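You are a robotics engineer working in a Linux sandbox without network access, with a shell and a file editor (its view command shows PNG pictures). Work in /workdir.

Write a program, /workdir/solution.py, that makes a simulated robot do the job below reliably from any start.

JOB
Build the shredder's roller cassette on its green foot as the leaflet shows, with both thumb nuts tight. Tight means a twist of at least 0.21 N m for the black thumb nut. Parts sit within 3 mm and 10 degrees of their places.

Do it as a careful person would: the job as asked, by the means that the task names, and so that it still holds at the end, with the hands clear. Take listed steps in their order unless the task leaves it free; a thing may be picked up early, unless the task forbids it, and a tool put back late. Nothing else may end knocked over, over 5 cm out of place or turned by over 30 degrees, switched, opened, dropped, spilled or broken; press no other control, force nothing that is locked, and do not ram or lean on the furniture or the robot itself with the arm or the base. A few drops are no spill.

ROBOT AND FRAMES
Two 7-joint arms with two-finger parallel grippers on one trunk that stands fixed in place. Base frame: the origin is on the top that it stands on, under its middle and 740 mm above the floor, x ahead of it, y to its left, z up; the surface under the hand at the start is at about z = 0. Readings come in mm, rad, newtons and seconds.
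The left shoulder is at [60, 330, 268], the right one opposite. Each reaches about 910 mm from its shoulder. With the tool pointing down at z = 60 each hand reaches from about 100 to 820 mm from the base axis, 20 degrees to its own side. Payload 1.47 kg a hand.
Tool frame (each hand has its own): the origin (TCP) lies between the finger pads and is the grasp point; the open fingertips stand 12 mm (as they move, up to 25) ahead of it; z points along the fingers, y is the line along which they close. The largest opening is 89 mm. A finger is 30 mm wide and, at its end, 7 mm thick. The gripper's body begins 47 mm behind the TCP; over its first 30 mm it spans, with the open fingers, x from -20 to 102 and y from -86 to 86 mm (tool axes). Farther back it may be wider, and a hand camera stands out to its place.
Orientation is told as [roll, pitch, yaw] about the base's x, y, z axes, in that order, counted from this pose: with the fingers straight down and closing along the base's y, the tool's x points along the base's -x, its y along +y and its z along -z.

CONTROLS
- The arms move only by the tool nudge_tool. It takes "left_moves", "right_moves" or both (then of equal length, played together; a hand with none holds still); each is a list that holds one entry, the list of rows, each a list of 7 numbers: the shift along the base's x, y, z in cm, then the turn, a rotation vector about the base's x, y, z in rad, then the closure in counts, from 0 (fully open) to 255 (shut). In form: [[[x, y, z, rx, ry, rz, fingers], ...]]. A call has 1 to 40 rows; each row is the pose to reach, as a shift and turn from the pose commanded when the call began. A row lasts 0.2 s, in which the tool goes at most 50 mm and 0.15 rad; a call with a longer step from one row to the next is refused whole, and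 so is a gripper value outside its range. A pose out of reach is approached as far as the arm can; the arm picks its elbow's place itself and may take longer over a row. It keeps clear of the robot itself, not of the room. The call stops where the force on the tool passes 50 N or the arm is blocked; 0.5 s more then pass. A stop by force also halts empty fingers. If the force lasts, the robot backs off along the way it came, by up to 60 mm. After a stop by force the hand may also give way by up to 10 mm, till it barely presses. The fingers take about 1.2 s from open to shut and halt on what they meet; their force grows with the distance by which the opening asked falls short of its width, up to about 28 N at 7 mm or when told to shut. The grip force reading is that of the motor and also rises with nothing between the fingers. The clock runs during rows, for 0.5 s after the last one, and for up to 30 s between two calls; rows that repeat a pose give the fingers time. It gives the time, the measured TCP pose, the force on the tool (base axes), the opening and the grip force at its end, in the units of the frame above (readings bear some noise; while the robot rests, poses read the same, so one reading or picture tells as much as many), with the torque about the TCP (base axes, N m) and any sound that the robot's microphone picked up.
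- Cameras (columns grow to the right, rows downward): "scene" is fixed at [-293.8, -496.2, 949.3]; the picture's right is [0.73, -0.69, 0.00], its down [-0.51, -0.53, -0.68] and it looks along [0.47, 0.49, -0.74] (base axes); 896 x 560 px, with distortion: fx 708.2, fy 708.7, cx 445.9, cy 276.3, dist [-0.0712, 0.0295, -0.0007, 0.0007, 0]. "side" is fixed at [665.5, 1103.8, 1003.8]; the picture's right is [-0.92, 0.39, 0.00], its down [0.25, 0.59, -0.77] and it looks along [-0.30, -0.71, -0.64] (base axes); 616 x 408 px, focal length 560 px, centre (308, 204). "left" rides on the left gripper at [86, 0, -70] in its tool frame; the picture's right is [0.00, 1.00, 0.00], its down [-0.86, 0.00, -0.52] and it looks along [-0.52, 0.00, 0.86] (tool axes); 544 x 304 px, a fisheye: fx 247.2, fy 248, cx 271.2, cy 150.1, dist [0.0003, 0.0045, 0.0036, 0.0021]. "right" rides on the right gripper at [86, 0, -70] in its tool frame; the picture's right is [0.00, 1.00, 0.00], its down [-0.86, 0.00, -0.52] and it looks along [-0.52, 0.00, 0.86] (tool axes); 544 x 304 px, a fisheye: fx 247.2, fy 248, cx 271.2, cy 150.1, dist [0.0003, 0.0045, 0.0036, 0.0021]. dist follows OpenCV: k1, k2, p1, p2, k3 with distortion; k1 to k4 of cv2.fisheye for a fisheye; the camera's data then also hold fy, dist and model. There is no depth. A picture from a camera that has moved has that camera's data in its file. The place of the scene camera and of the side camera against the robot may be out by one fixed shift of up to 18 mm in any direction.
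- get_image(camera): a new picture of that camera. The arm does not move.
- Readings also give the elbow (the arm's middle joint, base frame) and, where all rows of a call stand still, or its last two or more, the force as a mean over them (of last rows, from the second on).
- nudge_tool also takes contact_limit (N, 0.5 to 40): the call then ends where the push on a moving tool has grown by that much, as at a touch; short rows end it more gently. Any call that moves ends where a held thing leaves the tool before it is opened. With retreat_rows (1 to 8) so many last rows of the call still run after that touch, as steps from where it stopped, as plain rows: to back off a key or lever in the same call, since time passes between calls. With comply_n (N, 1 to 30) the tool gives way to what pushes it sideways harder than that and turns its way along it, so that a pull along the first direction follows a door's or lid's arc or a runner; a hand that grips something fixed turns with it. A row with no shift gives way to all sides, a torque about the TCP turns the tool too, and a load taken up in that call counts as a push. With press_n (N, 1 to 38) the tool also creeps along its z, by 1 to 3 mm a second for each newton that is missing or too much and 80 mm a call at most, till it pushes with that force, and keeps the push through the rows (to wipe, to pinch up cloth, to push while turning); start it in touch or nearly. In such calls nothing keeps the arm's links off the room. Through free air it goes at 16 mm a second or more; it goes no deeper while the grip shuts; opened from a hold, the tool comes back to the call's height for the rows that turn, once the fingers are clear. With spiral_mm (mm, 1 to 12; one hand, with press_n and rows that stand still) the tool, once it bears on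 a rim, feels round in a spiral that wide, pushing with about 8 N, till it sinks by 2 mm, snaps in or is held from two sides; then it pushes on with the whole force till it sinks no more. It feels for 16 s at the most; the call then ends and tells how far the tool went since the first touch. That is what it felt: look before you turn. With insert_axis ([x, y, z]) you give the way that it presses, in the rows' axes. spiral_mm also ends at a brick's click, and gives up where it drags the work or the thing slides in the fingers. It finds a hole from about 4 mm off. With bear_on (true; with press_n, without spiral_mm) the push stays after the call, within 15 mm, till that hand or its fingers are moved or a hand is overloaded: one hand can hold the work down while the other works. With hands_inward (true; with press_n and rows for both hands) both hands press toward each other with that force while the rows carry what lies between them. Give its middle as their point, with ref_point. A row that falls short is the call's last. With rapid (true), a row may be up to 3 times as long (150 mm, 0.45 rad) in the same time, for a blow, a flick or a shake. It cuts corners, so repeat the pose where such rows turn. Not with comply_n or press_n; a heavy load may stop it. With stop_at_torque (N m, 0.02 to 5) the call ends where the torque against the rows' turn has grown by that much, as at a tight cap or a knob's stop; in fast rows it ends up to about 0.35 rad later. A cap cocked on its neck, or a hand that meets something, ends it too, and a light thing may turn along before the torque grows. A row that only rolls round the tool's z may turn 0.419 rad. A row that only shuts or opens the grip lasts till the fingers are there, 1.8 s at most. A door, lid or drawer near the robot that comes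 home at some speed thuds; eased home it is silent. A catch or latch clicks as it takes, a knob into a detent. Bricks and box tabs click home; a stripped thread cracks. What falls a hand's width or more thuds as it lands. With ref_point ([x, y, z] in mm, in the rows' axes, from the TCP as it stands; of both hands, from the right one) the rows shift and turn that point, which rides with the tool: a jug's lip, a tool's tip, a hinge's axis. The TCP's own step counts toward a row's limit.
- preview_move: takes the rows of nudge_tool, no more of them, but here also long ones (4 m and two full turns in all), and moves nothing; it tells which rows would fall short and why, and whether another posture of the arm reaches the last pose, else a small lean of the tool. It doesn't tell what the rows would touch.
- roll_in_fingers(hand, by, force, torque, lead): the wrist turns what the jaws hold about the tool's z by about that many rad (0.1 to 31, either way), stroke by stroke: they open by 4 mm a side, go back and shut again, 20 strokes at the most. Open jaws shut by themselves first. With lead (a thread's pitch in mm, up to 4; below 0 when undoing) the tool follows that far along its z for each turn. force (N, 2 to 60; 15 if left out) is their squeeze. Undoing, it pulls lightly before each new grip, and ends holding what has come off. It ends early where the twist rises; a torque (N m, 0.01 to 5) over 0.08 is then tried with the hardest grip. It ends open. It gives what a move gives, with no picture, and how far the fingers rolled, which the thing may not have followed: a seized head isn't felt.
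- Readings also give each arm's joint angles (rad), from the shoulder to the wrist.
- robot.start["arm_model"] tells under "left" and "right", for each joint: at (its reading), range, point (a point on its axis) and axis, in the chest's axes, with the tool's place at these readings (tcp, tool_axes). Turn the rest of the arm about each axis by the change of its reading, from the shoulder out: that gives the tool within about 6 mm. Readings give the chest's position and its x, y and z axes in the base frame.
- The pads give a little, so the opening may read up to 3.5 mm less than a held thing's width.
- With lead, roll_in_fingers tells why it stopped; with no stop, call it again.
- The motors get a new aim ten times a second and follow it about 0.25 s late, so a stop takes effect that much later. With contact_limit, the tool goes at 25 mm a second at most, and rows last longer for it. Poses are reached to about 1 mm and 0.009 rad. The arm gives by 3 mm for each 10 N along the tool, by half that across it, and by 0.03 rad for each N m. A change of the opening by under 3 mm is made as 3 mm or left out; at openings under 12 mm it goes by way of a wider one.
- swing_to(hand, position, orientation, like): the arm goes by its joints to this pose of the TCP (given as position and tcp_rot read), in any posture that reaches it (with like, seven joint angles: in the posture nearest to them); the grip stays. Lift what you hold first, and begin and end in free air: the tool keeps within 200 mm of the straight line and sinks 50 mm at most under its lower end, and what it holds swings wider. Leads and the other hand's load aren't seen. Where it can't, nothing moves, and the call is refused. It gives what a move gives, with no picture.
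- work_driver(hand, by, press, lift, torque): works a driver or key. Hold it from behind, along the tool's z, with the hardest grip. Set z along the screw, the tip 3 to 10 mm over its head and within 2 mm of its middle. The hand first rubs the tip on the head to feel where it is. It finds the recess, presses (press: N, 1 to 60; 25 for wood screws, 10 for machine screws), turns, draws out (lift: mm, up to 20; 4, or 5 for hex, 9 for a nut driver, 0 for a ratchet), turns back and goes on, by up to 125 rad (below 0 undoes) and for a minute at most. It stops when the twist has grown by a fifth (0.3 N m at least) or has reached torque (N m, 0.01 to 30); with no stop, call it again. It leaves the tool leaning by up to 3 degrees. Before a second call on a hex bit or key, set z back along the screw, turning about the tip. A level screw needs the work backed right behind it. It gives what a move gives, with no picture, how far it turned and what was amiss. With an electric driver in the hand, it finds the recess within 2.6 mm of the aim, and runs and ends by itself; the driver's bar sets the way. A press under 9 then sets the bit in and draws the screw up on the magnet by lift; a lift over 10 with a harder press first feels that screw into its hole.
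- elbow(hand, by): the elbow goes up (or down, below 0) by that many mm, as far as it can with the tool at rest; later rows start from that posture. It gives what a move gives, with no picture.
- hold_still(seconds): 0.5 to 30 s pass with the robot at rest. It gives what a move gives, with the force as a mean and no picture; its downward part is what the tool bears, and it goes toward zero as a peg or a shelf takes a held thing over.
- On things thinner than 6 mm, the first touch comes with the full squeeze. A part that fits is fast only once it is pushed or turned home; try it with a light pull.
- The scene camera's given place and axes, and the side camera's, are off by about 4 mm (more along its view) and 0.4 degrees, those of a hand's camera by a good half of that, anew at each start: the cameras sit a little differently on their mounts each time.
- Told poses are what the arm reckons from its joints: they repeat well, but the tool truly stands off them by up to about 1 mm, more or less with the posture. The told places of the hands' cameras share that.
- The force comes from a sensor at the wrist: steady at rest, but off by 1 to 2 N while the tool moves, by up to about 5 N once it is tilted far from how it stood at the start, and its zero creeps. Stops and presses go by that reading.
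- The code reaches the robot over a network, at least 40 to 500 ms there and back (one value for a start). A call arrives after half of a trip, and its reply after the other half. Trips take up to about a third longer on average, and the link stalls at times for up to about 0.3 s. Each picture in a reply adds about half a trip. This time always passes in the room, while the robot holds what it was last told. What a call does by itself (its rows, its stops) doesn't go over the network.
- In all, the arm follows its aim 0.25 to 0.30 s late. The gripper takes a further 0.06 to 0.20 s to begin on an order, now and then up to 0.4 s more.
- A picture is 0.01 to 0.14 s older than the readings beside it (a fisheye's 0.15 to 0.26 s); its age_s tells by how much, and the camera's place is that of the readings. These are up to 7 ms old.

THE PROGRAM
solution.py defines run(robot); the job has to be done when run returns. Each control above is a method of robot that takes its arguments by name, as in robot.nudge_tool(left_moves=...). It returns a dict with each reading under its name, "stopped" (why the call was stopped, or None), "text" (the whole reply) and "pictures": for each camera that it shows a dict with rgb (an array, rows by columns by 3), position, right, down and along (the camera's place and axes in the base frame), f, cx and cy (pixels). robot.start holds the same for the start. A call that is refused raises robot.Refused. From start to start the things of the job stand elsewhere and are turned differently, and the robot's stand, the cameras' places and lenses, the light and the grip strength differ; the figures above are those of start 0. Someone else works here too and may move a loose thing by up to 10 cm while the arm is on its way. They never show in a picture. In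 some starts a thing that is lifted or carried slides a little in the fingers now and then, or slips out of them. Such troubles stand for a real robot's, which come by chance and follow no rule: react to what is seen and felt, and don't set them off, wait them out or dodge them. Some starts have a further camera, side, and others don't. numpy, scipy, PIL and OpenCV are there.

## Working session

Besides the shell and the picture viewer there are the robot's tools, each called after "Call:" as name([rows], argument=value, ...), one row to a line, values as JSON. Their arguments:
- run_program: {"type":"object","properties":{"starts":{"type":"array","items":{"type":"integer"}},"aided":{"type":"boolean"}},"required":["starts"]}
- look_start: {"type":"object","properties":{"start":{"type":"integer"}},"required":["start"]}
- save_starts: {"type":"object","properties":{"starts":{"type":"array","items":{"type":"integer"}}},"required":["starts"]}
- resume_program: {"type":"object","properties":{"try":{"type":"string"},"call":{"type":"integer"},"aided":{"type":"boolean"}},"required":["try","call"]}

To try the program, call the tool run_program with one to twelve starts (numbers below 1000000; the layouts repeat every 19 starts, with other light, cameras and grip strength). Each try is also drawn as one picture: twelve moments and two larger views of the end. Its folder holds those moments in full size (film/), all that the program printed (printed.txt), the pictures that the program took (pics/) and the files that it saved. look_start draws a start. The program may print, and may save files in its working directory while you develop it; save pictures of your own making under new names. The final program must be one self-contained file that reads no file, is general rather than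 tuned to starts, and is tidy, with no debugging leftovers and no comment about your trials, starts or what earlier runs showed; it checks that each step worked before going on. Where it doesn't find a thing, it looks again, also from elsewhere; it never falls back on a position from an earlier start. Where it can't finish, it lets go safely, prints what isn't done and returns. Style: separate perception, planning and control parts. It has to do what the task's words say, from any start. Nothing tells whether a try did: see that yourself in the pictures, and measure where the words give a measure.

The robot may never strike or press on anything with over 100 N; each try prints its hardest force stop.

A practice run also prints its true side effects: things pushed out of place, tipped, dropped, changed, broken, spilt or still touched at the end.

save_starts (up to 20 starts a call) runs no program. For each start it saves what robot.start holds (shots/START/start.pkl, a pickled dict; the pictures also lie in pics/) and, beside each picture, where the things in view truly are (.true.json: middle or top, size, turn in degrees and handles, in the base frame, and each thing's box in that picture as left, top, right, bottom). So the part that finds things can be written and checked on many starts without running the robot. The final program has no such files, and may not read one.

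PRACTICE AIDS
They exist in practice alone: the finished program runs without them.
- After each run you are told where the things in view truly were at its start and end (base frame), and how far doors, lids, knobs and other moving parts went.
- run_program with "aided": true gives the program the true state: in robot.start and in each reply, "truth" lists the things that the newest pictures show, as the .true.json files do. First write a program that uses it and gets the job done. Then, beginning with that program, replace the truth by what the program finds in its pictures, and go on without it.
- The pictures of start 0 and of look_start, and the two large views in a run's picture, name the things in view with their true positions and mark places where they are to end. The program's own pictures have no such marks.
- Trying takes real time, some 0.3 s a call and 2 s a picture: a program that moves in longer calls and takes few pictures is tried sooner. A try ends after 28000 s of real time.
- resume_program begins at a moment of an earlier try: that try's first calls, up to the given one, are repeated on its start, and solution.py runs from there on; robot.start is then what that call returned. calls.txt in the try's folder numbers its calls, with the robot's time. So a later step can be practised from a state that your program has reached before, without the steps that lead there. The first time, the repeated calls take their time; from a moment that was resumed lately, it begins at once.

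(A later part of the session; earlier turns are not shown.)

```bash
cd /workdir; cat src/3_find.py
```

```text
# ------------------------------------------------------------------ finding things

@dataclass(eq=False)
class Part:
    """A part that was seen: from how far at the nearest, how often, and whether it is certain how it lies."""
    kind: Kind
    place: np.ndarray
    distance: float = 0.0
    sightings: int = 1
    certain: bool = False

    @property
    def flat(self):
        """Whether it lies on the bench the right way up."""
        return not self.place[[2, 4, 5]].any()


def outline_of(kind, place, margin=0.0, z=0.0):
    """Points around a thing at this place, that far outside it and that high above its underside."""
    radius = kind.width / 2 + margin
    return put(rectangle((radius, kind.length / 2 + margin), z) if kind.length else rim(radius, z), place)[0]


def face_of(kind, place):
    """Points on the top face of a thing at this place."""
    return outline_of(kind, place, -min(8, (kind.width - kind.bore) / 4), kind.height)


def top_view(picture, height, cell):
    """The picture's colours on a level plane, as far as the camera looks down steeply enough."""
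    grid = ground_grid(picture.position[:2] - 480, picture.position[:2] + 480, cell, height)
    steep = np.linalg.norm(grid[..., :2] - picture.position[:2], axis=-1) < 1.45 * picture.position[2]
    return picture.at(picture.colours, grid) * steep, grid[..., :2]


def patches_of(colours, colour, cell):
    """Where a top view has this colour, with bores and other small gaps filled."""
    patches = cv2.morphologyEx(np.minimum(colours & colour, 1), cv2.MORPH_CLOSE, disc(1))
    _, gaps, stats, _ = cv2.connectedComponentsWithStats(1 - patches, connectivity=4)
    return patches | (stats[:, cv2.CC_STAT_AREA] * cell ** 2 < 600)[gaps]


def round_patches(picture, kinds):
    """The kinds and rough places of round patches that have a part's colour and size."""
    colours, grid = top_view(picture, 9, 2)
    for kind in kinds:
        depth = cv2.distanceTransform(patches_of(colours, kind.colour, 2), cv2.DIST_L2, 5) * 4 / kind.width
        cores = (depth > 0.7) & (depth < 1.45) & (depth > cv2.dilate(depth, disc(kind.width / 4)) - 0.1)
        _, _, stats, middles = cv2.connectedComponentsWithStats(cores.astype(np.uint8))
        for (_, _, *size, _), middle in zip(stats[1:], middles[1:]):
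            if max(size) < 0.35 * kind.width:
                yield kind, np.array([*grid[0, 0] + 2 * middle[::-1], 0, 0, 0, 0])


def bar_patches(picture, kinds):
    """The kinds and rough places of bars that fill a patch of their colour and stand out from it."""
    colours, grid = top_view(picture, 9, 4)
    around = ground_grid((-112, -112), (113, 113), 4)[..., :2]
    for kind in kinds:
        patches = patches_of(colours, kind.colour, 4)
        _, _, stats, _ = cv2.connectedComponentsWithStats(patches)
        for left, top, columns, rows, area in stats[1:]:
            if not 0.6 < 16 * area / (kind.width * kind.length) < 4:
                continue
            crop, trials = np.s_[top:top + rows, left:left + columns], []
            for yaw in deg(np.arange(0, 180, 4)):
                beyond = box_distance(around, (0, 0, yaw, kind.width / 2, kind.length / 2))
                inside, band = beyond == 0, (beyond > 2) & (beyond < 14)
                merit = cv2.filter2D(patches[crop].astype(np.float32), -1, inside / inside.sum() - band / band.sum(),
                                     borderType=cv2.BORDER_CONSTANT)
                trials.append((merit.max(), *grid[crop].reshape(-1, 2)[merit.argmax()], 0, yaw, 0, 0))
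            if max(trials)[0] > 0.5:
                yield kind, np.array(max(trials)[1:])


def fit_flat(picture, kind, guess):
    steps = np.arange(-6, 6.1, 1.5)
    turns = deg(np.arange(-30, 30, 4)) if kind.hexagon else deg([-3, 0, 3]) if kind.length else [0]
    return fit_part([picture], kind, guess, lattice((X, steps), (Y, steps), (YAW, turns)),
                    np.array([5 * X, 5 * Y, 0.1 * YAW]))


def fit_on_bench(picture, kind, guess):
    """The place of a part that lies flat near a guess, or None, and how well it shows."""
    place, agreement = fit_flat(picture, kind, guess)
    if (agreement < 0.55 or picture.share(kind.colour, face_of(kind, place)) < 0.6
            or picture.share(WOOD, outline_of(kind, place, 12, kind.height / 2)) < 0.45):
        return None, 0.0
    return place, agreement


def find_parts(picture):
    """The parts that lie flat on the bench in this picture."""
    parts = []
    for kind, guess in [*round_patches(picture, DISCS), *bar_patches(picture, BARS)]:
        place, agreement = fit_on_bench(picture, kind, guess)
        if place is not None and np.mean(picture.at(picture.usable, outline_of(kind, place, 3))) > 0.88:
            parts.append((agreement, Part(kind, place, np.linalg.norm(place[:3] - picture.position))))
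    return [part for agreement, part in parts
            if not any(more > agreement and apart(other.place, part.place) < 15 for more, other in parts)]


def find_foot(picture):
    """The rough place of the bare foot, with its label toward the robot, or None."""
    for _, guess in bar_patches(picture, [FOOT]):
        steps = np.arange(-12, 12.1, 2)
        trials = guess + lattice((X, steps), (Y, steps), (YAW, deg(np.arange(-6, 6.1, 2))))
        edges = visible(foot_edges, picture, guess)
        if len(edges) < 50:
            continue
        contrast = picture.contrast(*put(edges, trials)).mean(1)
        place = trials[contrast.argmax()]
        if contrast.max() > 0.4 and picture.share(WOOD, outline_of(FOOT, place, 20, 9)) > 0.5:
            place[3] = wrap(place[3] + np.pi * (heading(place[3]) @ place[:2] < 0))
            return place
    return None


def fit_in_hand(picture, kind, guess, yaw):
    """The place of a held part, or None. The part may have slid or tipped between the pads.

    One picture tells little about the distance, so the plainest account of it is preferred.
    """
    forward, sideways = heading(yaw) @ [X, Y], heading(yaw + np.pi / 2) @ [X, Y]
    pitch = heading(yaw + np.pi / 2) @ [LEAN_X, LEAN_Y]
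    across, along = (forward + Z) / 2, (forward - Z) / 2
    slack = [(sideways, (-1.2, 0, 1.2)), (YAW, deg([-4, 0, 4]) if kind.hexagon else [0])]
    accounts = [(0, [(across, (-1.2, 0, 1.2))]),
                (0.08, [(Z, np.arange(-11, 9))]),
                (0.08, [(forward, np.arange(-14, 15))]),
                (0.16, [(Z, np.arange(-10, 9)), (forward, np.arange(-10, 11, 2))]),
                (0.16, [(Z, np.arange(-8, 9)), (pitch, deg(np.arange(-15, 16, 3)))])]
    fits = []
    for doubt, moves in accounts:
        place, agreement = fit_part([picture], kind, guess, lattice(*slack, *moves),
                                    np.array([2 * across, 0.25 * along, sideways, 0.05 * YAW, 0.01 * pitch]))
        fits.append((agreement - doubt, place))
    merit, place = max(fits, key=lambda fit: fit[0])
    note("  in hand", np.array([fit[0] for fit in fits]), (place - guess) @ np.array([forward, sideways, Z, YAW * 57.3, pitch * 57.3]).T)  #D
    return place if merit > 0.35 else None


def pins_of(foot, z):
    """Points around each shaft and each post from this height up."""
    return [put(np.vstack([rim(6.5, z, y), rim(5, POST_TOP, y)]), foot)[0] for y in (SHAFT_Y, -SHAFT_Y, POST_Y, -POST_Y)]


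def fit_on_pins(pictures, foot, seat):
    """The place of a part that sits in a seat or hangs above it, and how well it shows. A bar may hang askew.

    It takes more than one picture to tell how the part stands in its play.
    """
    kind, home = seat.kind, seat_place(foot, seat)
    pictures = [picture.without(pins_of(foot, seat.z + kind.height)) for picture in pictures]
    askew, play = heading(foot[3]) @ [LEAN_X, LEAN_Y], 1.2 if len(pictures) > 1 else 0.3
    slack = [(askew, deg(range(-4, 5, 2)))] if kind.length else [(X, (0, -play, play)), (Y, (0, -play, play))]
    place, agreement = fit_part(pictures, kind, home, lattice((Z, np.arange(-5, POST_TOP + 2 - seat.z, 0.5)), *slack),
                                np.array([play * X, play * Y, 3 * Z, 0.03 * YAW, 0.01 * askew]))
    share = np.mean([picture.share(kind.colour, face_of(kind, place)) for picture in pictures])
    note("  on pins", len(pictures), agreement, share, place[:3] - home[:3], np.degrees(place @ askew))  #D
    return place, agreement * (share > 0.6)


def stray_spots(views, kind, grid, least):
    """The middles of the lumps, in a grid of points 4 mm apart, that get so many votes as a stray part."""
    votes = np.array([picture.at(evidence, grid) for picture, evidence in views])
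    lumps, count = ndimage.label((votes.sum(0) >= least) & (votes.min(0) > -1))
    spots = []
    for lump in (lumps == index for index in range(1, count + 1)):
        if 16 * len(np.unique(grid[lump][:, :2], axis=0)) > 6 * kind.width:
            weights = 4 ** votes.sum(0)[lump]
            spots.append((weights.sum(), np.average(grid[lump], 0, weights)))
    return [middle for _, middle in sorted(spots, key=lambda spot: -spot[0])]


def likeness(views, kind, place):
    """How well the outline of a part at this place covers the evidence; it should not float or sink."""
    blocks, areas = blocks_of(kind, place), []
    for picture, evidence in views:
        drawn = np.zeros(evidence.shape, np.uint8)
        for corners in picture.project(blocks):
            cv2.fillConvexPoly(drawn, cv2.convexHull((16 * corners).astype(np.int32)), 1, shift=4)
        areas.append(evidence[drawn > 0].sum() * (apart(place, picture.position, 3) / picture.focal[0]) ** 2)
    lowest, full = blocks[..., 2].min(), kind.width * (kind.length or 0.8 * kind.width)
    return np.mean(areas) / full + 0.05 * min(lowest, 0) - 0.004 * min(lowest, 12)


def fit_stray(views, kind, spot):
    """The place of a part that may lie any way up near a spot, or None."""
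    def place_at(numbers):
        place = numbers * (1, 1, 1, 0.04, 0.04, 0.04)
        return place - np.r_[turn_of(place)[:, 2] * (kind.waist + kind.height) / 2, 0, 0, 0]

    def climb(numbers, steps):
        best = likeness(views, kind, place_at(numbers))
        for step, way in product(steps, [X, Y, Z, LEAN_X, LEAN_Y, YAW][:5 + bool(kind.length)]):
            for change in (step * way, -step * way):
                while (merit := likeness(views, kind, place_at(numbers + change))) > best:
                    best, numbers = merit, numbers + change
        return best, numbers

    if kind.length:
        turns = [(yaw, 0, 0) for yaw in deg(np.arange(0, 180, 15))]
    else:
        turns = [(0, 0, 0), (0, np.pi, 0)] + [(0, *lean * heading(bearing))
                                             for lean in (0.5, np.pi / 2) for bearing in deg(np.arange(0, 360, 45))]
    rough = sorted((climb(np.r_[spot, np.divide(turn, 0.04)], (4, 2)) for turn in turns), key=lambda fit: -fit[0])
    fine = sorted((climb(numbers, (4, 2, 2, 1, 1, 0.5)) for _, numbers in rough[:5]), key=lambda fit: -fit[0])
    note("  stray", kind.name, spot, " ".join(f"{m:.2f}/{place_at(n)[2]:.0f}/{np.degrees(np.arccos(turn_of(place_at(n))[2, 2].clip(-1, 1))):.0f}" for m, n in fine))  #D
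    return place_at(fine[0][1]) if fine[0][0] > 0.35 else None


def level_if_seen_so(pictures, kind, place):
    """The place level on the bench near this one, either way up, if the edges in all views agree; else this one."""
    upright = np.r_[blocks_of(kind, place)[0].mean(0)[:2], 0, place[3], 0, 0]
    accounts = [(0.7, place)]
    for guess in [upright, upright + kind.height * Z + np.pi * LEAN_X][:1 + bool(kind.waist)]:
        places, agreements = zip(*(fit_flat(picture, kind, guess) for picture in pictures))
        spread = np.mean([apart(seen, np.median(places, axis=0)) for seen in places])
        accounts.append((np.mean(agreements) - 0.08 * spread, places[np.argmax(agreements)]))
    note("  level?", np.array([account[0] for account in accounts]))  #D
    return max(accounts, key=lambda account: account[0])[1]


class Bench:
    """What the pictures have told of the bench: its bare stretches, the foot and the parts."""

    CELL = 4
    LEVELS = (0, 50, 90, 140)

    def __init__(self):
        self.grid = ground_grid((-300, -1100), (1100, 1100), self.CELL)
        self.clear = np.zeros((len(self.LEVELS), *self.grid.shape[:2]), np.uint8)
        self.foot = None
        self.loose = []
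        self.built = []

    def note_wood(self, picture, doubt=0):
        """Marks the cells, at each level, through which the picture sees the bench top."""
        wood = cv2.morphologyEx((picture.colours == WOOD).astype(np.uint8), cv2.MORPH_OPEN, disc(3))
        for index, level in enumerate(self.LEVELS):
            if level < picture.position[2] - 60:
                self.clear[index:] |= cv2.erode(picture.at(wood, self.grid + (0, 0, level)), disc(doubt / self.CELL))

    def note_parts(self, picture):
        """Forgets the parts in whose place the picture shows wood, and enters those that it shows."""
        self.loose = [part for part in self.loose if apart(part.place, picture.position) > 1.2 * picture.position[2]
                      or picture.share(WOOD, face_of(part.kind, part.place) - (0, 0, 4)) < 0.8]
        for part in find_parts(picture):
            if self.is_taken(part.place):
                continue
            twins = [old for old in self.loose if apart(old.place, part.place) < 0.7 * part.kind.width]
            if not all(old.flat for old in twins):
                continue
            same = [old for old in twins if old.kind is part.kind and apart(old.place, part.place) < 14]
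            nearest = min([part] + same, key=lambda seen: seen.distance - 30 * (seen is part))
            nearest.sightings = 1 + sum(old.sightings for old in same)
            nearest.certain = any(old.certain for old in same)
            if same or not any(old.distance < part.distance - 100 for old in twins):
                self.loose = [old for old in self.loose if old not in twins] + [nearest]
                if nearest.sightings > 1:
                    self.note_low(nearest.kind, nearest.place, 14)

    def note_low(self, kind, place, margin):
        """What hides the wood here is a known thing and not a tall one."""
        body = body_of(kind, place)
        self.clear |= box_distance(self.grid[..., :2], body) < body.rounding + margin

    def note_foot(self, place):
        self.foot = place
        self.loose = [part for part in self.loose if not self.is_taken(part.place)]
        self.note_low(FOOT, place, 36)

    def is_taken(self, places):
        """Whether the robot or the foot stands there, so that no loose part can lie flat."""
        return np.any([box_distance(places[..., :2], body) < body.rounding + 8
                       for body in STAND + self.foot_bodies()[:2]], axis=0)

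    def foot_bodies(self):
        if self.foot is None:
            return []
        x, y, _, yaw = self.foot[:4]
        return [body_of(FOOT, self.foot), Body(x, y, yaw, 15, 122, 0, 8)] + [
            Body(*self.foot[:2] + side * along * heading(yaw + np.pi / 2), 0, 0, 0, 8, top)
            for along, _, top in PINS for side in (1, -1)]

    def evidence(self, picture, kind):
        """The picture, and per pixel: 1 for a part of this kind that isn't known yet, down to -1 for bare wood.

        Only the open bench counts: the leaflet and the robot's stand have the parts' colours too.
        """
        known = [part for part in self.loose if part.certain or part.kind is not kind and part.sightings > 1]
        alike = [block for part in known + self.built + [Part(FOOT, self.foot)]
                 if part.kind.colour | kind.colour in (kind.colour, BLACK | BRIGHT)
                 for block in blocks_of(part.kind, part.place)]
        alike += pins_of(self.foot, max([FOOT_TOP] + [part.place[2] for part in self.built]))
        colours = picture.colours * picture.without(alike).usable * picture.covered_by(self.grid[self.clear[0] > 0])
        rules = [colours & kind.colour > 0, colours == WOOD, np.isin(colours, (BRIGHT, BLUE, GREEN, BRONZE))]
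        return picture, np.select(rules, [1, -1, -0.4]).astype(np.float32)

    def suspects(self, pictures, kind):
        """Spots where these pictures show a kind's colour on what was bare bench."""
        grid = self.grid + (0, 0, 10)
        grid[(self.clear[0] == 0) | self.is_taken(grid), 2] = 2000
        return stray_spots([self.evidence(picture, kind) for picture in pictures], kind, grid, 0.5) if pictures else []

    def note_stray(self, pictures, kind, spot):
        """Enters the part that close views of a spot show there, however it lies; tells whether they do."""
        views = [self.evidence(picture, kind) for picture in pictures]
        grid = np.stack([ground_grid(spot[:2] - 110, spot[:2] + 110, 4, z) for z in range(2, 135, 4)])
        for middle in stray_spots(views, kind, grid, 1.5)[:2]:
            place = fit_stray(views, kind, middle)
            if place is not None:
                part = Part(kind, level_if_seen_so(pictures, kind, place), 250, 2, certain=True)
                self.loose = [old for old in self.loose if old.certain or apart(old.place, middle) > 25] + [part]
                self.note_low(kind, part.place, 14)
                return True
        return False

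    def doubt(self, kind, spot):
        """It is no longer certain how a part at this spot lies, or that it is there."""
        for part in self.parts(kind):
            part.certain = apart(part.place, spot) > 20

    def parts(self, kind, certain=True):
        return [part for part in self.loose if part.kind is kind and part.certain == certain]
```

```bash
cd /workdir; cat src/4_plan.py src/5_control.py
```

```text
# ================================================================== PLANNING

@cache
def hand_points(opening):
    """Points on those faces of the gripper that can meet something below or beside it."""
    points = []
    for corners, half in finger_outline(opening):
        for y, z, _ in border(np.array(corners), 0, lambda side: np.arange(0, 1, 9 / np.linalg.norm(side)))[:, :3]:
            points += [(x, side * y, z) for x in (-half, 0, half) for side in (1, -1)]
    for back, front, half, behind in HAND_BLOCKS:
        face = ground_grid((0, -1), (1.01, 1.01), 0.25)[:, ::2].reshape(-1, 3)
        points += [(back + x * (front - back), y * half, -z) for x, y, _ in face for z in (behind, behind + 50)]
    return np.array(points)


class Load:
    """A part in a hand, and where it sits against that hand."""

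    def __init__(self, kind, pose, place):
        self.kind, self.tilt = kind, pose.tilt
        self.ahead, self.aside = heading(pose.yaw + np.array([0, np.pi / 2])) @ (place[:2] - pose[:2])
        self.rise, self.turn = place[2] - pose.z, place[3] - pose.yaw
        self.shape = to_tool(np.vstack(blocks_of(kind, place)), pose)

    def carry_at(self, tilt):
        """From now on the part is to be carried with the hand at another tilt."""
        points = from_tool(self.shape, Pose(0, 0, 0, 0, tilt))
        self.tilt, self.ahead, self.rise = tilt, points[:, 0].mean(), points[:, 2].min()

    def place(self, poses):
        """The part's place with the hand at one pose, or at many."""
        x, y, z, yaw, _ = np.transpose(poses)
        shift = self.ahead * heading(yaw) + self.aside * heading(yaw + np.pi / 2)
        return np.transpose([x + shift[..., 0], y + shift[..., 1], z + self.rise, yaw + self.turn, 0 * z, 0 * z])


class Room:
    """The free space as it is known now. Whatever has not been seen through counts as solid."""

    AHEAD = heading(deg(np.arange(-60, 61, 4)))
    AMPLE = 60

    def __init__(self, bench, without=None):
        self.origin = bench.grid[0, 0, :2]
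        free = [cv2.morphologyEx(level, cv2.MORPH_CLOSE, disc(3)) for level in bench.clear]
        self.free = (np.dstack([cv2.distanceTransform(level, cv2.DIST_L2, 5) for level in free]) - 2) * bench.CELL
        self.tops = np.array([*bench.LEVELS[1:], TALL])
        _, labels, stats, _ = cv2.connectedComponentsWithStats(bench.clear[0])
        top = bench.grid[labels == 1 + stats[1:, cv2.CC_STAT_AREA].argmax()][::5, :2]
        self.walls = (top @ self.AHEAD.T).max(0)
        self.bodies = STAND + bench.foot_bodies() + [
            body_of(part.kind, part.place) for part in bench.loose + bench.built if part is not without]

    def gaps(self, points):
        """How far each point is from anything that stands on or behind the bench."""
        ground, z = points[..., :2], points[..., 2]
        cells = np.clip(np.rint((ground - self.origin) / Bench.CELL), 0, np.subtract(self.free.shape[:2], 1))
        unknown = np.maximum(self.free[cells[..., 0].astype(int), cells[..., 1].astype(int)], z[..., None] - self.tops)
        gaps = np.minimum(unknown.min(-1), (self.walls - ground @ self.AHEAD.T).min(-1)).clip(max=self.AMPLE)
        low, high = ground.reshape(-1, 2).min(0), ground.reshape(-1, 2).max(0)
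        for body in self.bodies:
            if apart(body, np.clip(body[:2], low, high)) < sum(body[3:6]) + self.AMPLE:
                gaps = np.minimum(gaps, np.maximum(box_distance(ground, body) - body.rounding, z - body.top))
        return gaps

    def clearance(self, poses, shape):
        """The least gap that a shape in the tool frame leaves at these poses."""
        return self.gaps(np.array([from_tool(shape, pose) for pose in poses])).min()

    def bareness(self, kind, places):
        """How wide the bare bench is around what lies under a part at each of these places."""
        flat = places * (1, 1, 0, 1, 0, 0)
        return self.gaps(np.concatenate([outline_of(kind, flat)[:, ::3], flat[:, None, :3]], 1)).min(1)

    def fall_risk(self, load, way):
        """How badly it could end if the load slipped out: worse over other things, and from high up."""
        places = load.place(way)
        height = places[:, 2]
        return np.sum(np.exp(-self.bareness(load.kind, places).clip(0) / (6 + height / 8)) + height / 1000 + 0.03)


def keeps_apart(way, other):
    """Whether a hand on this way stays well away from the other arm, or at least comes no nearer."""
    gaps = [np.linalg.norm(from_tool(HAND_BALLS, pose)[:, None] - other.balls, axis=2).min() for pose in way]
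    return min(gaps) > min(ARMS_APART, gaps[0] - 3)


# ------------------------------------------------------------------ ways

def polar(base, point):
    x, y = np.subtract(point[:2], base)
    return np.arctan2(y, x), np.hypot(x, y)


def eased(length):
    """Shares of a way of this many full steps, with a soft start and a soft end."""
    count = int(np.ceil(length)) + 2
    speeds = np.minimum(np.minimum(np.arange(1, count + 1), np.arange(count, 0, -1)), 3)
    return (np.cumsum(speeds) / speeds.sum())[:, None]


def line(start, goal, turn_step=TURN_STEP):
    change = np.subtract(goal, start)
    length = max(np.linalg.norm(change[:3]) / STEP, np.linalg.norm(change[3:]) / turn_step)
    return start + change * eased(length) if length > 0.02 else np.array([goal])


def arc(base, start, goal, bulge=0):
    """The way from one pose to another around the arm's own base, swinging that far outward."""
    first, last = (np.array([*polar(base, pose), *pose[2:]]) for pose in (start, goal))
    change = last - first
    length = np.linalg.norm([change[0] * (max(first[1], last[1]) + max(bulge, 0)),
                             abs(change[1]) + 3 * abs(bulge), change[2]])
    shares = eased(max(length / STEP, np.linalg.norm(change[3:]) / TURN_STEP))
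    steps = first + change * shares
    return np.c_[base + (steps[:, 1:2] + bulge * np.sin(np.pi * shares)) * heading(steps[:, 0]), steps[:, 2:]]


def backed(pose, distance):
    return Pose(*from_tool(np.array([0, 0, -distance]), pose), *pose[3:])


def raised(pose, z):
    """The pose with the TCP at least that high. Close to the robot, a tilted hand also draws back."""
    rise = max(0, z - pose.z)
    close = min(apart(base, pose) for base in BASES.values()) < 260
    return backed(pose, close * min(rise, 65 / max(abs(np.sin(pose.tilt)), 0.01)))._replace(z=pose.z + rise)


def lifted(arm):
    """The pose in which the load is off what it lay on, and above the loose parts."""
    return raised(arm.pose, max(OVER_PARTS - arm.load.rise, arm.pose.z + 15))


def route(room, arm, goal):
    """The way to a pose: back along the fingers, across as low as is free, and down again."""
    start = arm.pose
    ends = [raised(pose, CARRY_Z) for pose in (start, goal)]
    for height in (CARRY_Z, 240, TALL + 45):
        first, last = (pose._replace(z=max(pose.z, height)) for pose in ends)
        across = arc(arm.base, first, last)
        if room.clearance(across, arm.shape) > 12:
            break
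    legs = [(start, ends[0]), (ends[0], first), None, (last, ends[1]), (ends[1], goal)]
    return np.vstack([line(*leg) if leg else across for leg in legs if not leg or apart(*leg, 3) > 2])


def bare_spots(room, arm, yaw_at):
    """Poses with the load just above bare bench, at the yaw given for each bearing; and how bare it is there."""
    spots = [arm.wound(Pose(*arm.base + radius * heading(bearing), OVER_PARTS - arm.load.rise, yaw_at(bearing),
                            arm.load.tilt))
             for bearing, radius in product(deg(np.arange(-100, 101, 5)), range(260, 640, 25))]
    return [(spot, bare) for spot, bare in zip(spots, room.bareness(arm.load.kind, arm.load.place(spots)))
            if bare > 10 and arm.strain(spot) < np.inf]


def hauls(room, arm, endings):
    """Ways for the load through one of the endings; first those that keep it low and over bare bench.

    An ending is a cost, a spot and the way on from that spot.
    """
    start = lifted(arm)
    endings = sorted(endings, key=lambda ending: ending[0] + apart(ending[1], start) / 150)[:30]
    options = []
    for (cost, spot, onward), bulge in product(endings, (0, -45, 45, -90, 90)):
        across = arc(arm.base, start, spot, bulge)
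        if max(arm.strain(Pose(*pose)) for pose in across[::3]) < arm.strain(start) + 3:
            options.append((cost + room.fall_risk(arm.load, across), across, onward))
    margin = min(6, room.clearance([start], arm.shape) - 1)
    low = (np.vstack([line(arm.pose, start), across, onward])
           for _, across, onward in sorted(options, key=lambda option: option[0])[:60]
           if room.clearance([*across, *onward[:-3]], arm.shape) > margin)
    goals = (Pose(*onward[-1]) for _, _, onward in endings)
    high = (route(room, arm, goal) for goal in goals if room.clearance([goal], arm.shape) > 6)
    return chain(islice(low, 8), islice(high, 8))


def ways_to_pins(room, arm, goal):
    """Ways for a load to a pose over the pins: low up to the foot, then up and across."""
    endings = []
    for spot, _ in bare_spots(room, arm, lambda bearing: goal.yaw) + [(lifted(arm), 0)]:
        if apart(spot, goal) < 240:
            above = spot._replace(z=goal.z)
            onward = np.vstack([line(spot, above), line(above, goal)])
            endings.append((room.fall_risk(arm.load, onward), spot, onward))
    return hauls(room, arm, endings)


def ways_to_bench(room, arm):
    """Ways for a load to a spot in the open, where an upright hand can take it again."""
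    endings, start = [], lifted(arm)
    for turn in (0, -1.5, 1.5):
        twist = start.yaw - polar(arm.base, start)[0] + turn
        for spot, bare in bare_spots(room, arm, partial(np.add, twist)):
            above = spot._replace(z=max(spot.z, start.z))
            cost = (room.AMPLE - bare) / 12 + arm.strain(spot._replace(tilt=0)) + arm.strain(spot) + abs(turn)
            endings.append((cost + max(0, 330 - apart(arm.base, spot)) / 40, above, line(above, spot)))
    return hauls(room, arm, endings)


# ------------------------------------------------------------------ grasps and seats

# A grasp: the hand's pose, the opening with which it comes down, and the tilt at which it has to
# put the part on the bench again; None if it holds the part squarely and can seat it.
Grasp = namedtuple("Grasp", "arm pose opening down_at cost")


def grasp_pose(kind, place, yaw, tilt=0, offset=0):
    """The pose with the part that far along the tool's x and the fingers' lower corner just clear."""
    tips = Pose(*place[:2] + offset * heading(yaw), place[2] + kind.waist + 1.5 + 15 * abs(np.sin(tilt)), yaw, tilt)
    return backed(tips, fingertip(kind.width))


def flat_choices(arm, part):
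    """Costs, poses and tilts for putting down, for gripping a part that lies flat."""
    kind, tilts = part.kind, (-0.22, 0.22, -0.44, 0.44)
    if kind.length:
        turns, ways = deg([90, 270]), list(product((0, *tilts), range(-80, 81, 10)))
    else:
        turns = deg(np.arange(0, 360, 20 if kind is GEAR else 15))
        ways = [(0, 0), (0, -8), (0, 8)] + [(tilt, -8 * np.sign(tilt)) for tilt in tilts]
    for turn, (tilt, offset) in product(turns, ways):
        pose = arm.wound(grasp_pose(kind, part.place, part.place[3] + turn, tilt, offset))
        if not tilt and (abs(offset) < 65 if kind.length else not offset):
            yield abs(offset) / 20 + abs(pose.yaw - arm.seat_yaw) / 3, pose, None
        else:
            yield abs(offset) / 20 + 4 * abs(tilt) + 6, pose, tilt


def righting_choices(arm, part):
    """The same for a part that leans, is tipped over or lies on something: tilting the hand rights it."""
    kind, turn = part.kind, turn_of(part.place)
    along = turn[:2, 1 if kind.length else 2]
    floor = blocks_of(kind, part.place)[..., 2].min()
    yaws = [yaw for yaw in polar((0, 0), along)[0] + deg(np.arange(0, 360, 15))
            if abs(along @ heading(yaw + np.pi / 2)) < 0.16]
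    slides = range(-75, 76, 25) if kind.length else [0]
    for yaw, tilt, slide, shift, depth in product(yaws, np.arange(-0.6, 0.9, 0.2), slides, range(-8, 9, 4), (6, 2)):
        middle = part.place[:3] + turn @ (0, slide, (kind.waist + kind.height) / 2)
        tips = Pose(*middle[:2] + shift * heading(yaw), max(middle[2] - depth, floor + 1.5 + 15 * abs(np.sin(tilt))), yaw, tilt)
        aside, _, ahead = to_tool(middle, tips)
        if abs(aside) < 11 and ahead < 1.5:
            pitch = wrap(np.arctan2(turn[:2, 2] @ heading(yaw), turn[2, 2]), np.pi * (1 + bool(kind.waist)))
            down_at = np.clip(tilt - pitch, *TILT_RANGE)
            cost = 12 * abs(pitch + down_at - tilt) + abs(tilt) + abs(down_at) + (abs(aside) + 2 * ahead + abs(slide)) / 10
            yield cost, arm.wound(backed(tips, fingertip(kind.width))), down_at


def best_grasp(room, arm, part, like=None):
    """The best way for this arm to take a part without touching anything else, or None."""
    choices = [(cost + arm.strain(pose) + (3 * abs(pose.yaw - like.yaw) + 10 * abs(pose.tilt - like.tilt) if like else 0),
                pose, down_at) for cost, pose, down_at in (flat_choices if part.flat else righting_choices)(arm, part)]
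    found = []
    for cost, pose, down_at in sorted(choices, key=lambda choice: choice[0]):
        if cost + 1 > min([grasp.cost for grasp in found], default=80):
            break
        for spare in (16, 9, 5):
            opening = round(part.kind.width + spare)
            clearance = room.clearance([pose, backed(pose, 70)][:1 + bool(pose.tilt)], hand_points(opening))
            if clearance > 1.5:
                found.append(Grasp(arm, pose, opening, down_at, cost + 12 / clearance + 16 / spare))
                break
    return min(found, key=lambda grasp: grasp.cost, default=None)


def pose_over(arm, seat, z):
    """The upright pose that holds the load in line with its seat, its underside at this height."""
    load, place, yaw = arm.load, seat_place(arm.foot, seat), arm.seat_yaw
    if load.kind.hexagon or load.kind.length:
        yaw += wrap(place[3] - load.turn - yaw, np.pi if load.kind.length else np.pi / 3)
    return Pose(*np.array([*place[:2], z]) - load.place(Pose(0, 0, 0, yaw, 0))[:3], yaw, 0)


def leaning_poses(arm, tips, outward, lean, opening):
    """The two poses with the fingertips at a point and the hand leaning in a direction."""
    return [arm.wound(backed(Pose(*tips, *way), fingertip(opening)))
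            for way in ((outward, lean), (outward + np.pi, -lean))]


def pressing_poses(arm, seat, place):
    """Poses that push the high end of a jammed bar level: astride its post, and leaning away from the pins."""
    outward = arm.foot[3] + np.copysign(np.pi / 2, heading(arm.foot[3]) @ place[4:])
    top = max(place[2] - 8, seat.z - 2) + seat.kind.height
    tips = [*arm.foot[:2] + (POST_Y - 10) * heading(outward), top + 8.5]
    return leaning_poses(arm, tips, outward, 0.6, ASTRIDE)


def grazing_poses(arm, part, side):
    """Poses from which the shut fingertips, going toward the foot's middle, graze a part's rim on this side."""
    outward, along = arm.foot[3] + np.pi * (side < 0), (part.place[:2] - arm.foot[:2]) / SHAFT_Y
    tips = part.place[:2] + (part.kind.width / 2 + 7) * heading(outward) + 30 * along
    return leaning_poses(arm, [*tips, part.place[2] + part.kind.height - 8], outward, 0.25, 0)


# ================================================================== CONTROL

class Mishap(Exception):
    """A step did not work out; the job looks anew and tries again."""


class Link:
    """The robot, together with its newest readings."""

    def __init__(self, robot):
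        self.robot = robot
        self.reading = robot.start

    def call(self, control, **arguments):
        """Moves the robot and tells why it stopped early, if it did."""
        try:
            self.reading = getattr(self.robot, control)(**arguments)
        except self.robot.Refused as refusal:
            raise Mishap(f"the robot refused a move ({refusal})") from refusal
        return self.reading["stopped"]


class Arm:
    """One arm with its gripper and its hand camera."""

    def __init__(self, link, side):
        self.link, self.side = link, side
        self.sign = 1 if side == "left" else -1
        self.base = np.array(BASES[side])
        self.opening = FULL_OPENING
        self.mount = np.zeros(6)
        self.wood = None
        self.foot = None
        self.load = None
        self.parked = False
        self.failed_grasps = []

    def read(self, name):
        return np.array(self.link.reading[f"{self.side}_{name}"], float)

    @property
    def pose(self):
        """The measured pose, with the yaw counted on through full turns as the wrist has them."""
        position, (_, tilt, yaw) = self.read("position"), self.read("tcp_rot")
        wrist = self.middle_yaw(position) + self.sign * self.read("joint angles")[[4, 6]].sum()
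        return Pose(*position, wrist + wrap(yaw - wrist), tilt)

    @property
    def shape(self):
        """Points on the hand and its load, in the tool frame."""
        points = hand_points(round(max(self.opening, self.read("opening").item())))
        return np.vstack([points, self.load.shape]) if self.load else points

    @property
    def balls(self):
        """The middles of balls that cover the whole arm."""
        hand, elbow = from_tool(HAND_BALLS, self.pose), self.read("elbow")
        return np.vstack([hand, np.linspace([*self.base, SHOULDER_Z], elbow, 6), np.linspace(elbow, hand[-1], 7)])

    @property
    def seat_yaw(self):
        """The yaw at which the fingers close across the row of pins."""
        return self.wound(Pose(*self.foot[:3], self.foot[3] + self.sign * np.pi / 2, 0)).yaw

    @property
    def underside(self):
        return self.pose.z + self.load.rise

    def middle_yaw(self, point):
        """The yaw over this point with the wrist in the middle of its range."""
        return polar(self.base, point)[0] + self.sign * np.pi

    def wound(self, pose):
        """The same pose with its yaw counted within the wrist's range."""
        middle = self.middle_yaw(pose)
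        return pose._replace(yaw=middle + wrap(pose.yaw - middle))

    def lookout(self, bearing, radius, z, tilt):
        """A pose around the arm's base with the camera on the outer side."""
        return Pose(*self.base + radius * heading(bearing), z, bearing + self.sign * np.pi, tilt)

    def strain(self, pose):
        """How awkward a pose is for this arm; infinite where it is out of reach. A straight wrist may flip."""
        wrist = backed(pose, WRIST_LENGTH)
        twist, radius = abs(pose.yaw - self.middle_yaw(pose)), apart(self.base, wrist)
        if twist > deg(155) or not 215 < radius < 690:
            return np.inf
        crowding = max(0, 330 - apart(self.base * (1, -1), pose)) / 10
        stretch = max(0, 240 - radius) / 20 + max(0, radius - 560) / 30
        forearm_slant = radius / 1200 + wrist.z / 340 - 0.63
        straightening = 12 * max(0, 0.2 + pose.tilt * np.cos(twist) - forearm_slant)
        failures = sum(2 + np.cos(pose.yaw - old.yaw) for old in self.failed_grasps
                       if apart(pose, old) < 20 and abs(pose.tilt - old.tilt) < 0.1)
        return (twist / 2) ** 4 / 2 + crowding + stretch + straightening + 2 * failures

    @contextmanager
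    def attempt(self, pose):
        """Keeps a pose in mind as a failure unless the work at it runs through."""
        self.failed_grasps.append(pose)
        yield
        self.failed_grasps.pop()

    def picture(self, data):
        picture = Picture(data).remounted(self.mount)
        picture.hide_hand(self.pose, self.read("opening"))
        if self.wood is None:
            self.wood = picture.wood_tone()
        picture.sort_colours(self.wood)
        return picture

    def look(self):
        return self.picture(self.link.robot.get_image(camera=self.side)["pictures"][self.side])

    def rows(self, poses, origin=None):
        """The rows that lead through these poses, from the measured pose or from a given one."""
        poses = np.array(poses)
        position, turn = self.read("position"), Rotation.from_euler("xyz", self.read("tcp_rot"))
        if origin is not None:
            position, turn = origin[:3], Rotation.from_euler("yz", origin[[4, 3]])
        turns = (Rotation.from_euler("yz", poses[:, [4, 3]]) * turn.inv()).as_rotvec()
        for before, after in zip(turns, turns[1:]):
            if before @ after < 0 and np.linalg.norm(before) > 2:
                after *= 1 - 2 * np.pi / np.linalg.norm(after)
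        return self.with_fingers(np.c_[(poses[:, :3] - position) / 10, turns])

    def with_fingers(self, moves):
        closure = np.clip((FULL_OPENING - self.opening) / 0.349, 0, 255)
        return {f"{self.side}_moves": [[[*map(float, move), float(closure)] for move in moves]]}

    def can_follow(self, poses):
        sparse = np.array(poses)[::-(len(poses) // 20 + 1)][::-1]
        return "would fall short" not in self.link.robot.preview_move(**self.rows(sparse))["text"]

    def follow(self, poses, **guards):
        """Goes through the poses and tells why it stopped early, if it did."""
        self.parked = False
        for first in range(0, len(poses), 40):
            rows = self.rows(poses[first:first + 40], poses[first - 1] if first else None)
            stopped = self.link.call("nudge_tool", **rows, **guards)
            if stopped:
                return stopped
        return None

    def travel(self, poses):
        """Goes through free air, and makes sure of having arrived."""
        stopped = self.follow(np.vstack([poses, poses[-1:]]))
        if not stopped and 6 < apart(self.pose, poses[-1], 3) < 30:
            stopped = self.follow(line(self.pose, poses[-1]))
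        if stopped or apart(self.pose, poses[-1], 3) > 6 or abs(wrap(self.pose.yaw - poses[-1][3])) > 0.1:
            raise Mishap(f"the {self.side} hand did not get where it was sent ({stopped})")

    def unflip(self):
        """Swings a wrist that has flipped over back into its usual posture, high above the foot."""
        if abs(self.read("joint angles")[4]) > 2 and self.foot is not None:
            self.follow(line(self.pose, raised(self.pose, TALL)))
            bearing = polar(self.base, self.foot)[0]
            goal = self.lookout(bearing, 330, 400, 0.1)
            note("  UNFLIP", np.array(self.pose), self.read("joint angles"))  #D
            if self.pose.z > POST_TOP + 100:
                self.link.call("swing_to", hand=self.side, position=[*map(float, goal[:3])],
                               orientation=[0, goal.tilt, float(wrap(goal.yaw))],
                               like=[-self.sign * float(bearing), *USUAL_JOINTS])

    def settle(self, goal):
        """Closes in on a pose near by until the readings agree with it."""
        for _ in range(4):
            if apart(self.pose, goal) < 0.6 and abs(self.pose.z - goal.z) < 1 and abs(self.pose.yaw - goal.yaw) < 0.012:
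                return
            self.travel(line(self.pose, goal) if apart(self.pose, goal, 3) > 8 or abs(self.pose.yaw - goal.yaw) > 0.1
                        else np.array([goal]))

    def feel_to(self, goal, limit=TOUCH, slow_at=()):
        """Goes straight to a pose, slowest near the given heights; tells whether something stopped it."""
        start, length, gone = self.pose, apart(self.pose, goal, 3), [0]
        while gone[-1] < length:
            z = start.z + (goal.z - start.z) * gone[-1] / length
            gone.append(min(length, gone[-1] + (1.5 if any(-5 < z - level < 6 for level in slow_at) else 4)))
        poses = start + np.outer(gone[1:] + [length], np.subtract(goal, start) / max(length, 1e-6))
        stopped = self.follow(poses, contact_limit=limit)
        if stopped and self.load and not self.holds(self.load.kind):
            raise Mishap(f"the {self.load.kind.name} left the fingers")
        return stopped is not None

    def fingers(self, opening):
        self.opening = opening
        self.link.call("nudge_tool", **self.with_fingers([np.zeros(6)]))

    def holds(self, kind):
        return abs(self.read("opening") - kind.width + 1) < 4

    def let_go(self, spare):
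        self.load = None
        self.fingers(min(FULL_OPENING, self.read("opening") + spare))

    def feel_for_hole(self):
        """Lets the load, which bears on its pin, feel round in a spiral until it sinks."""
        self.link.call("nudge_tool", **self.with_fingers([np.zeros(6)] * 2), press_n=5, spiral_mm=4)
        note("  spiral", self.underside, self.read("contact_force"))  #D

    def twist(self, angle, step, **guards):
        """Turns the hand clockwise about the upright; tells whether the torque stopped it."""
        angles = np.linspace(0, angle, int(np.ceil(abs(angle) / step)) + 1)[1:]
        stopped = self.link.call("nudge_tool", **self.with_fingers([(0, 0, 0, 0, 0, -turn) for turn in angles]), **guards)
        if stopped and "torque" not in stopped:
            raise Mishap(stopped)
        return stopped is not None
```

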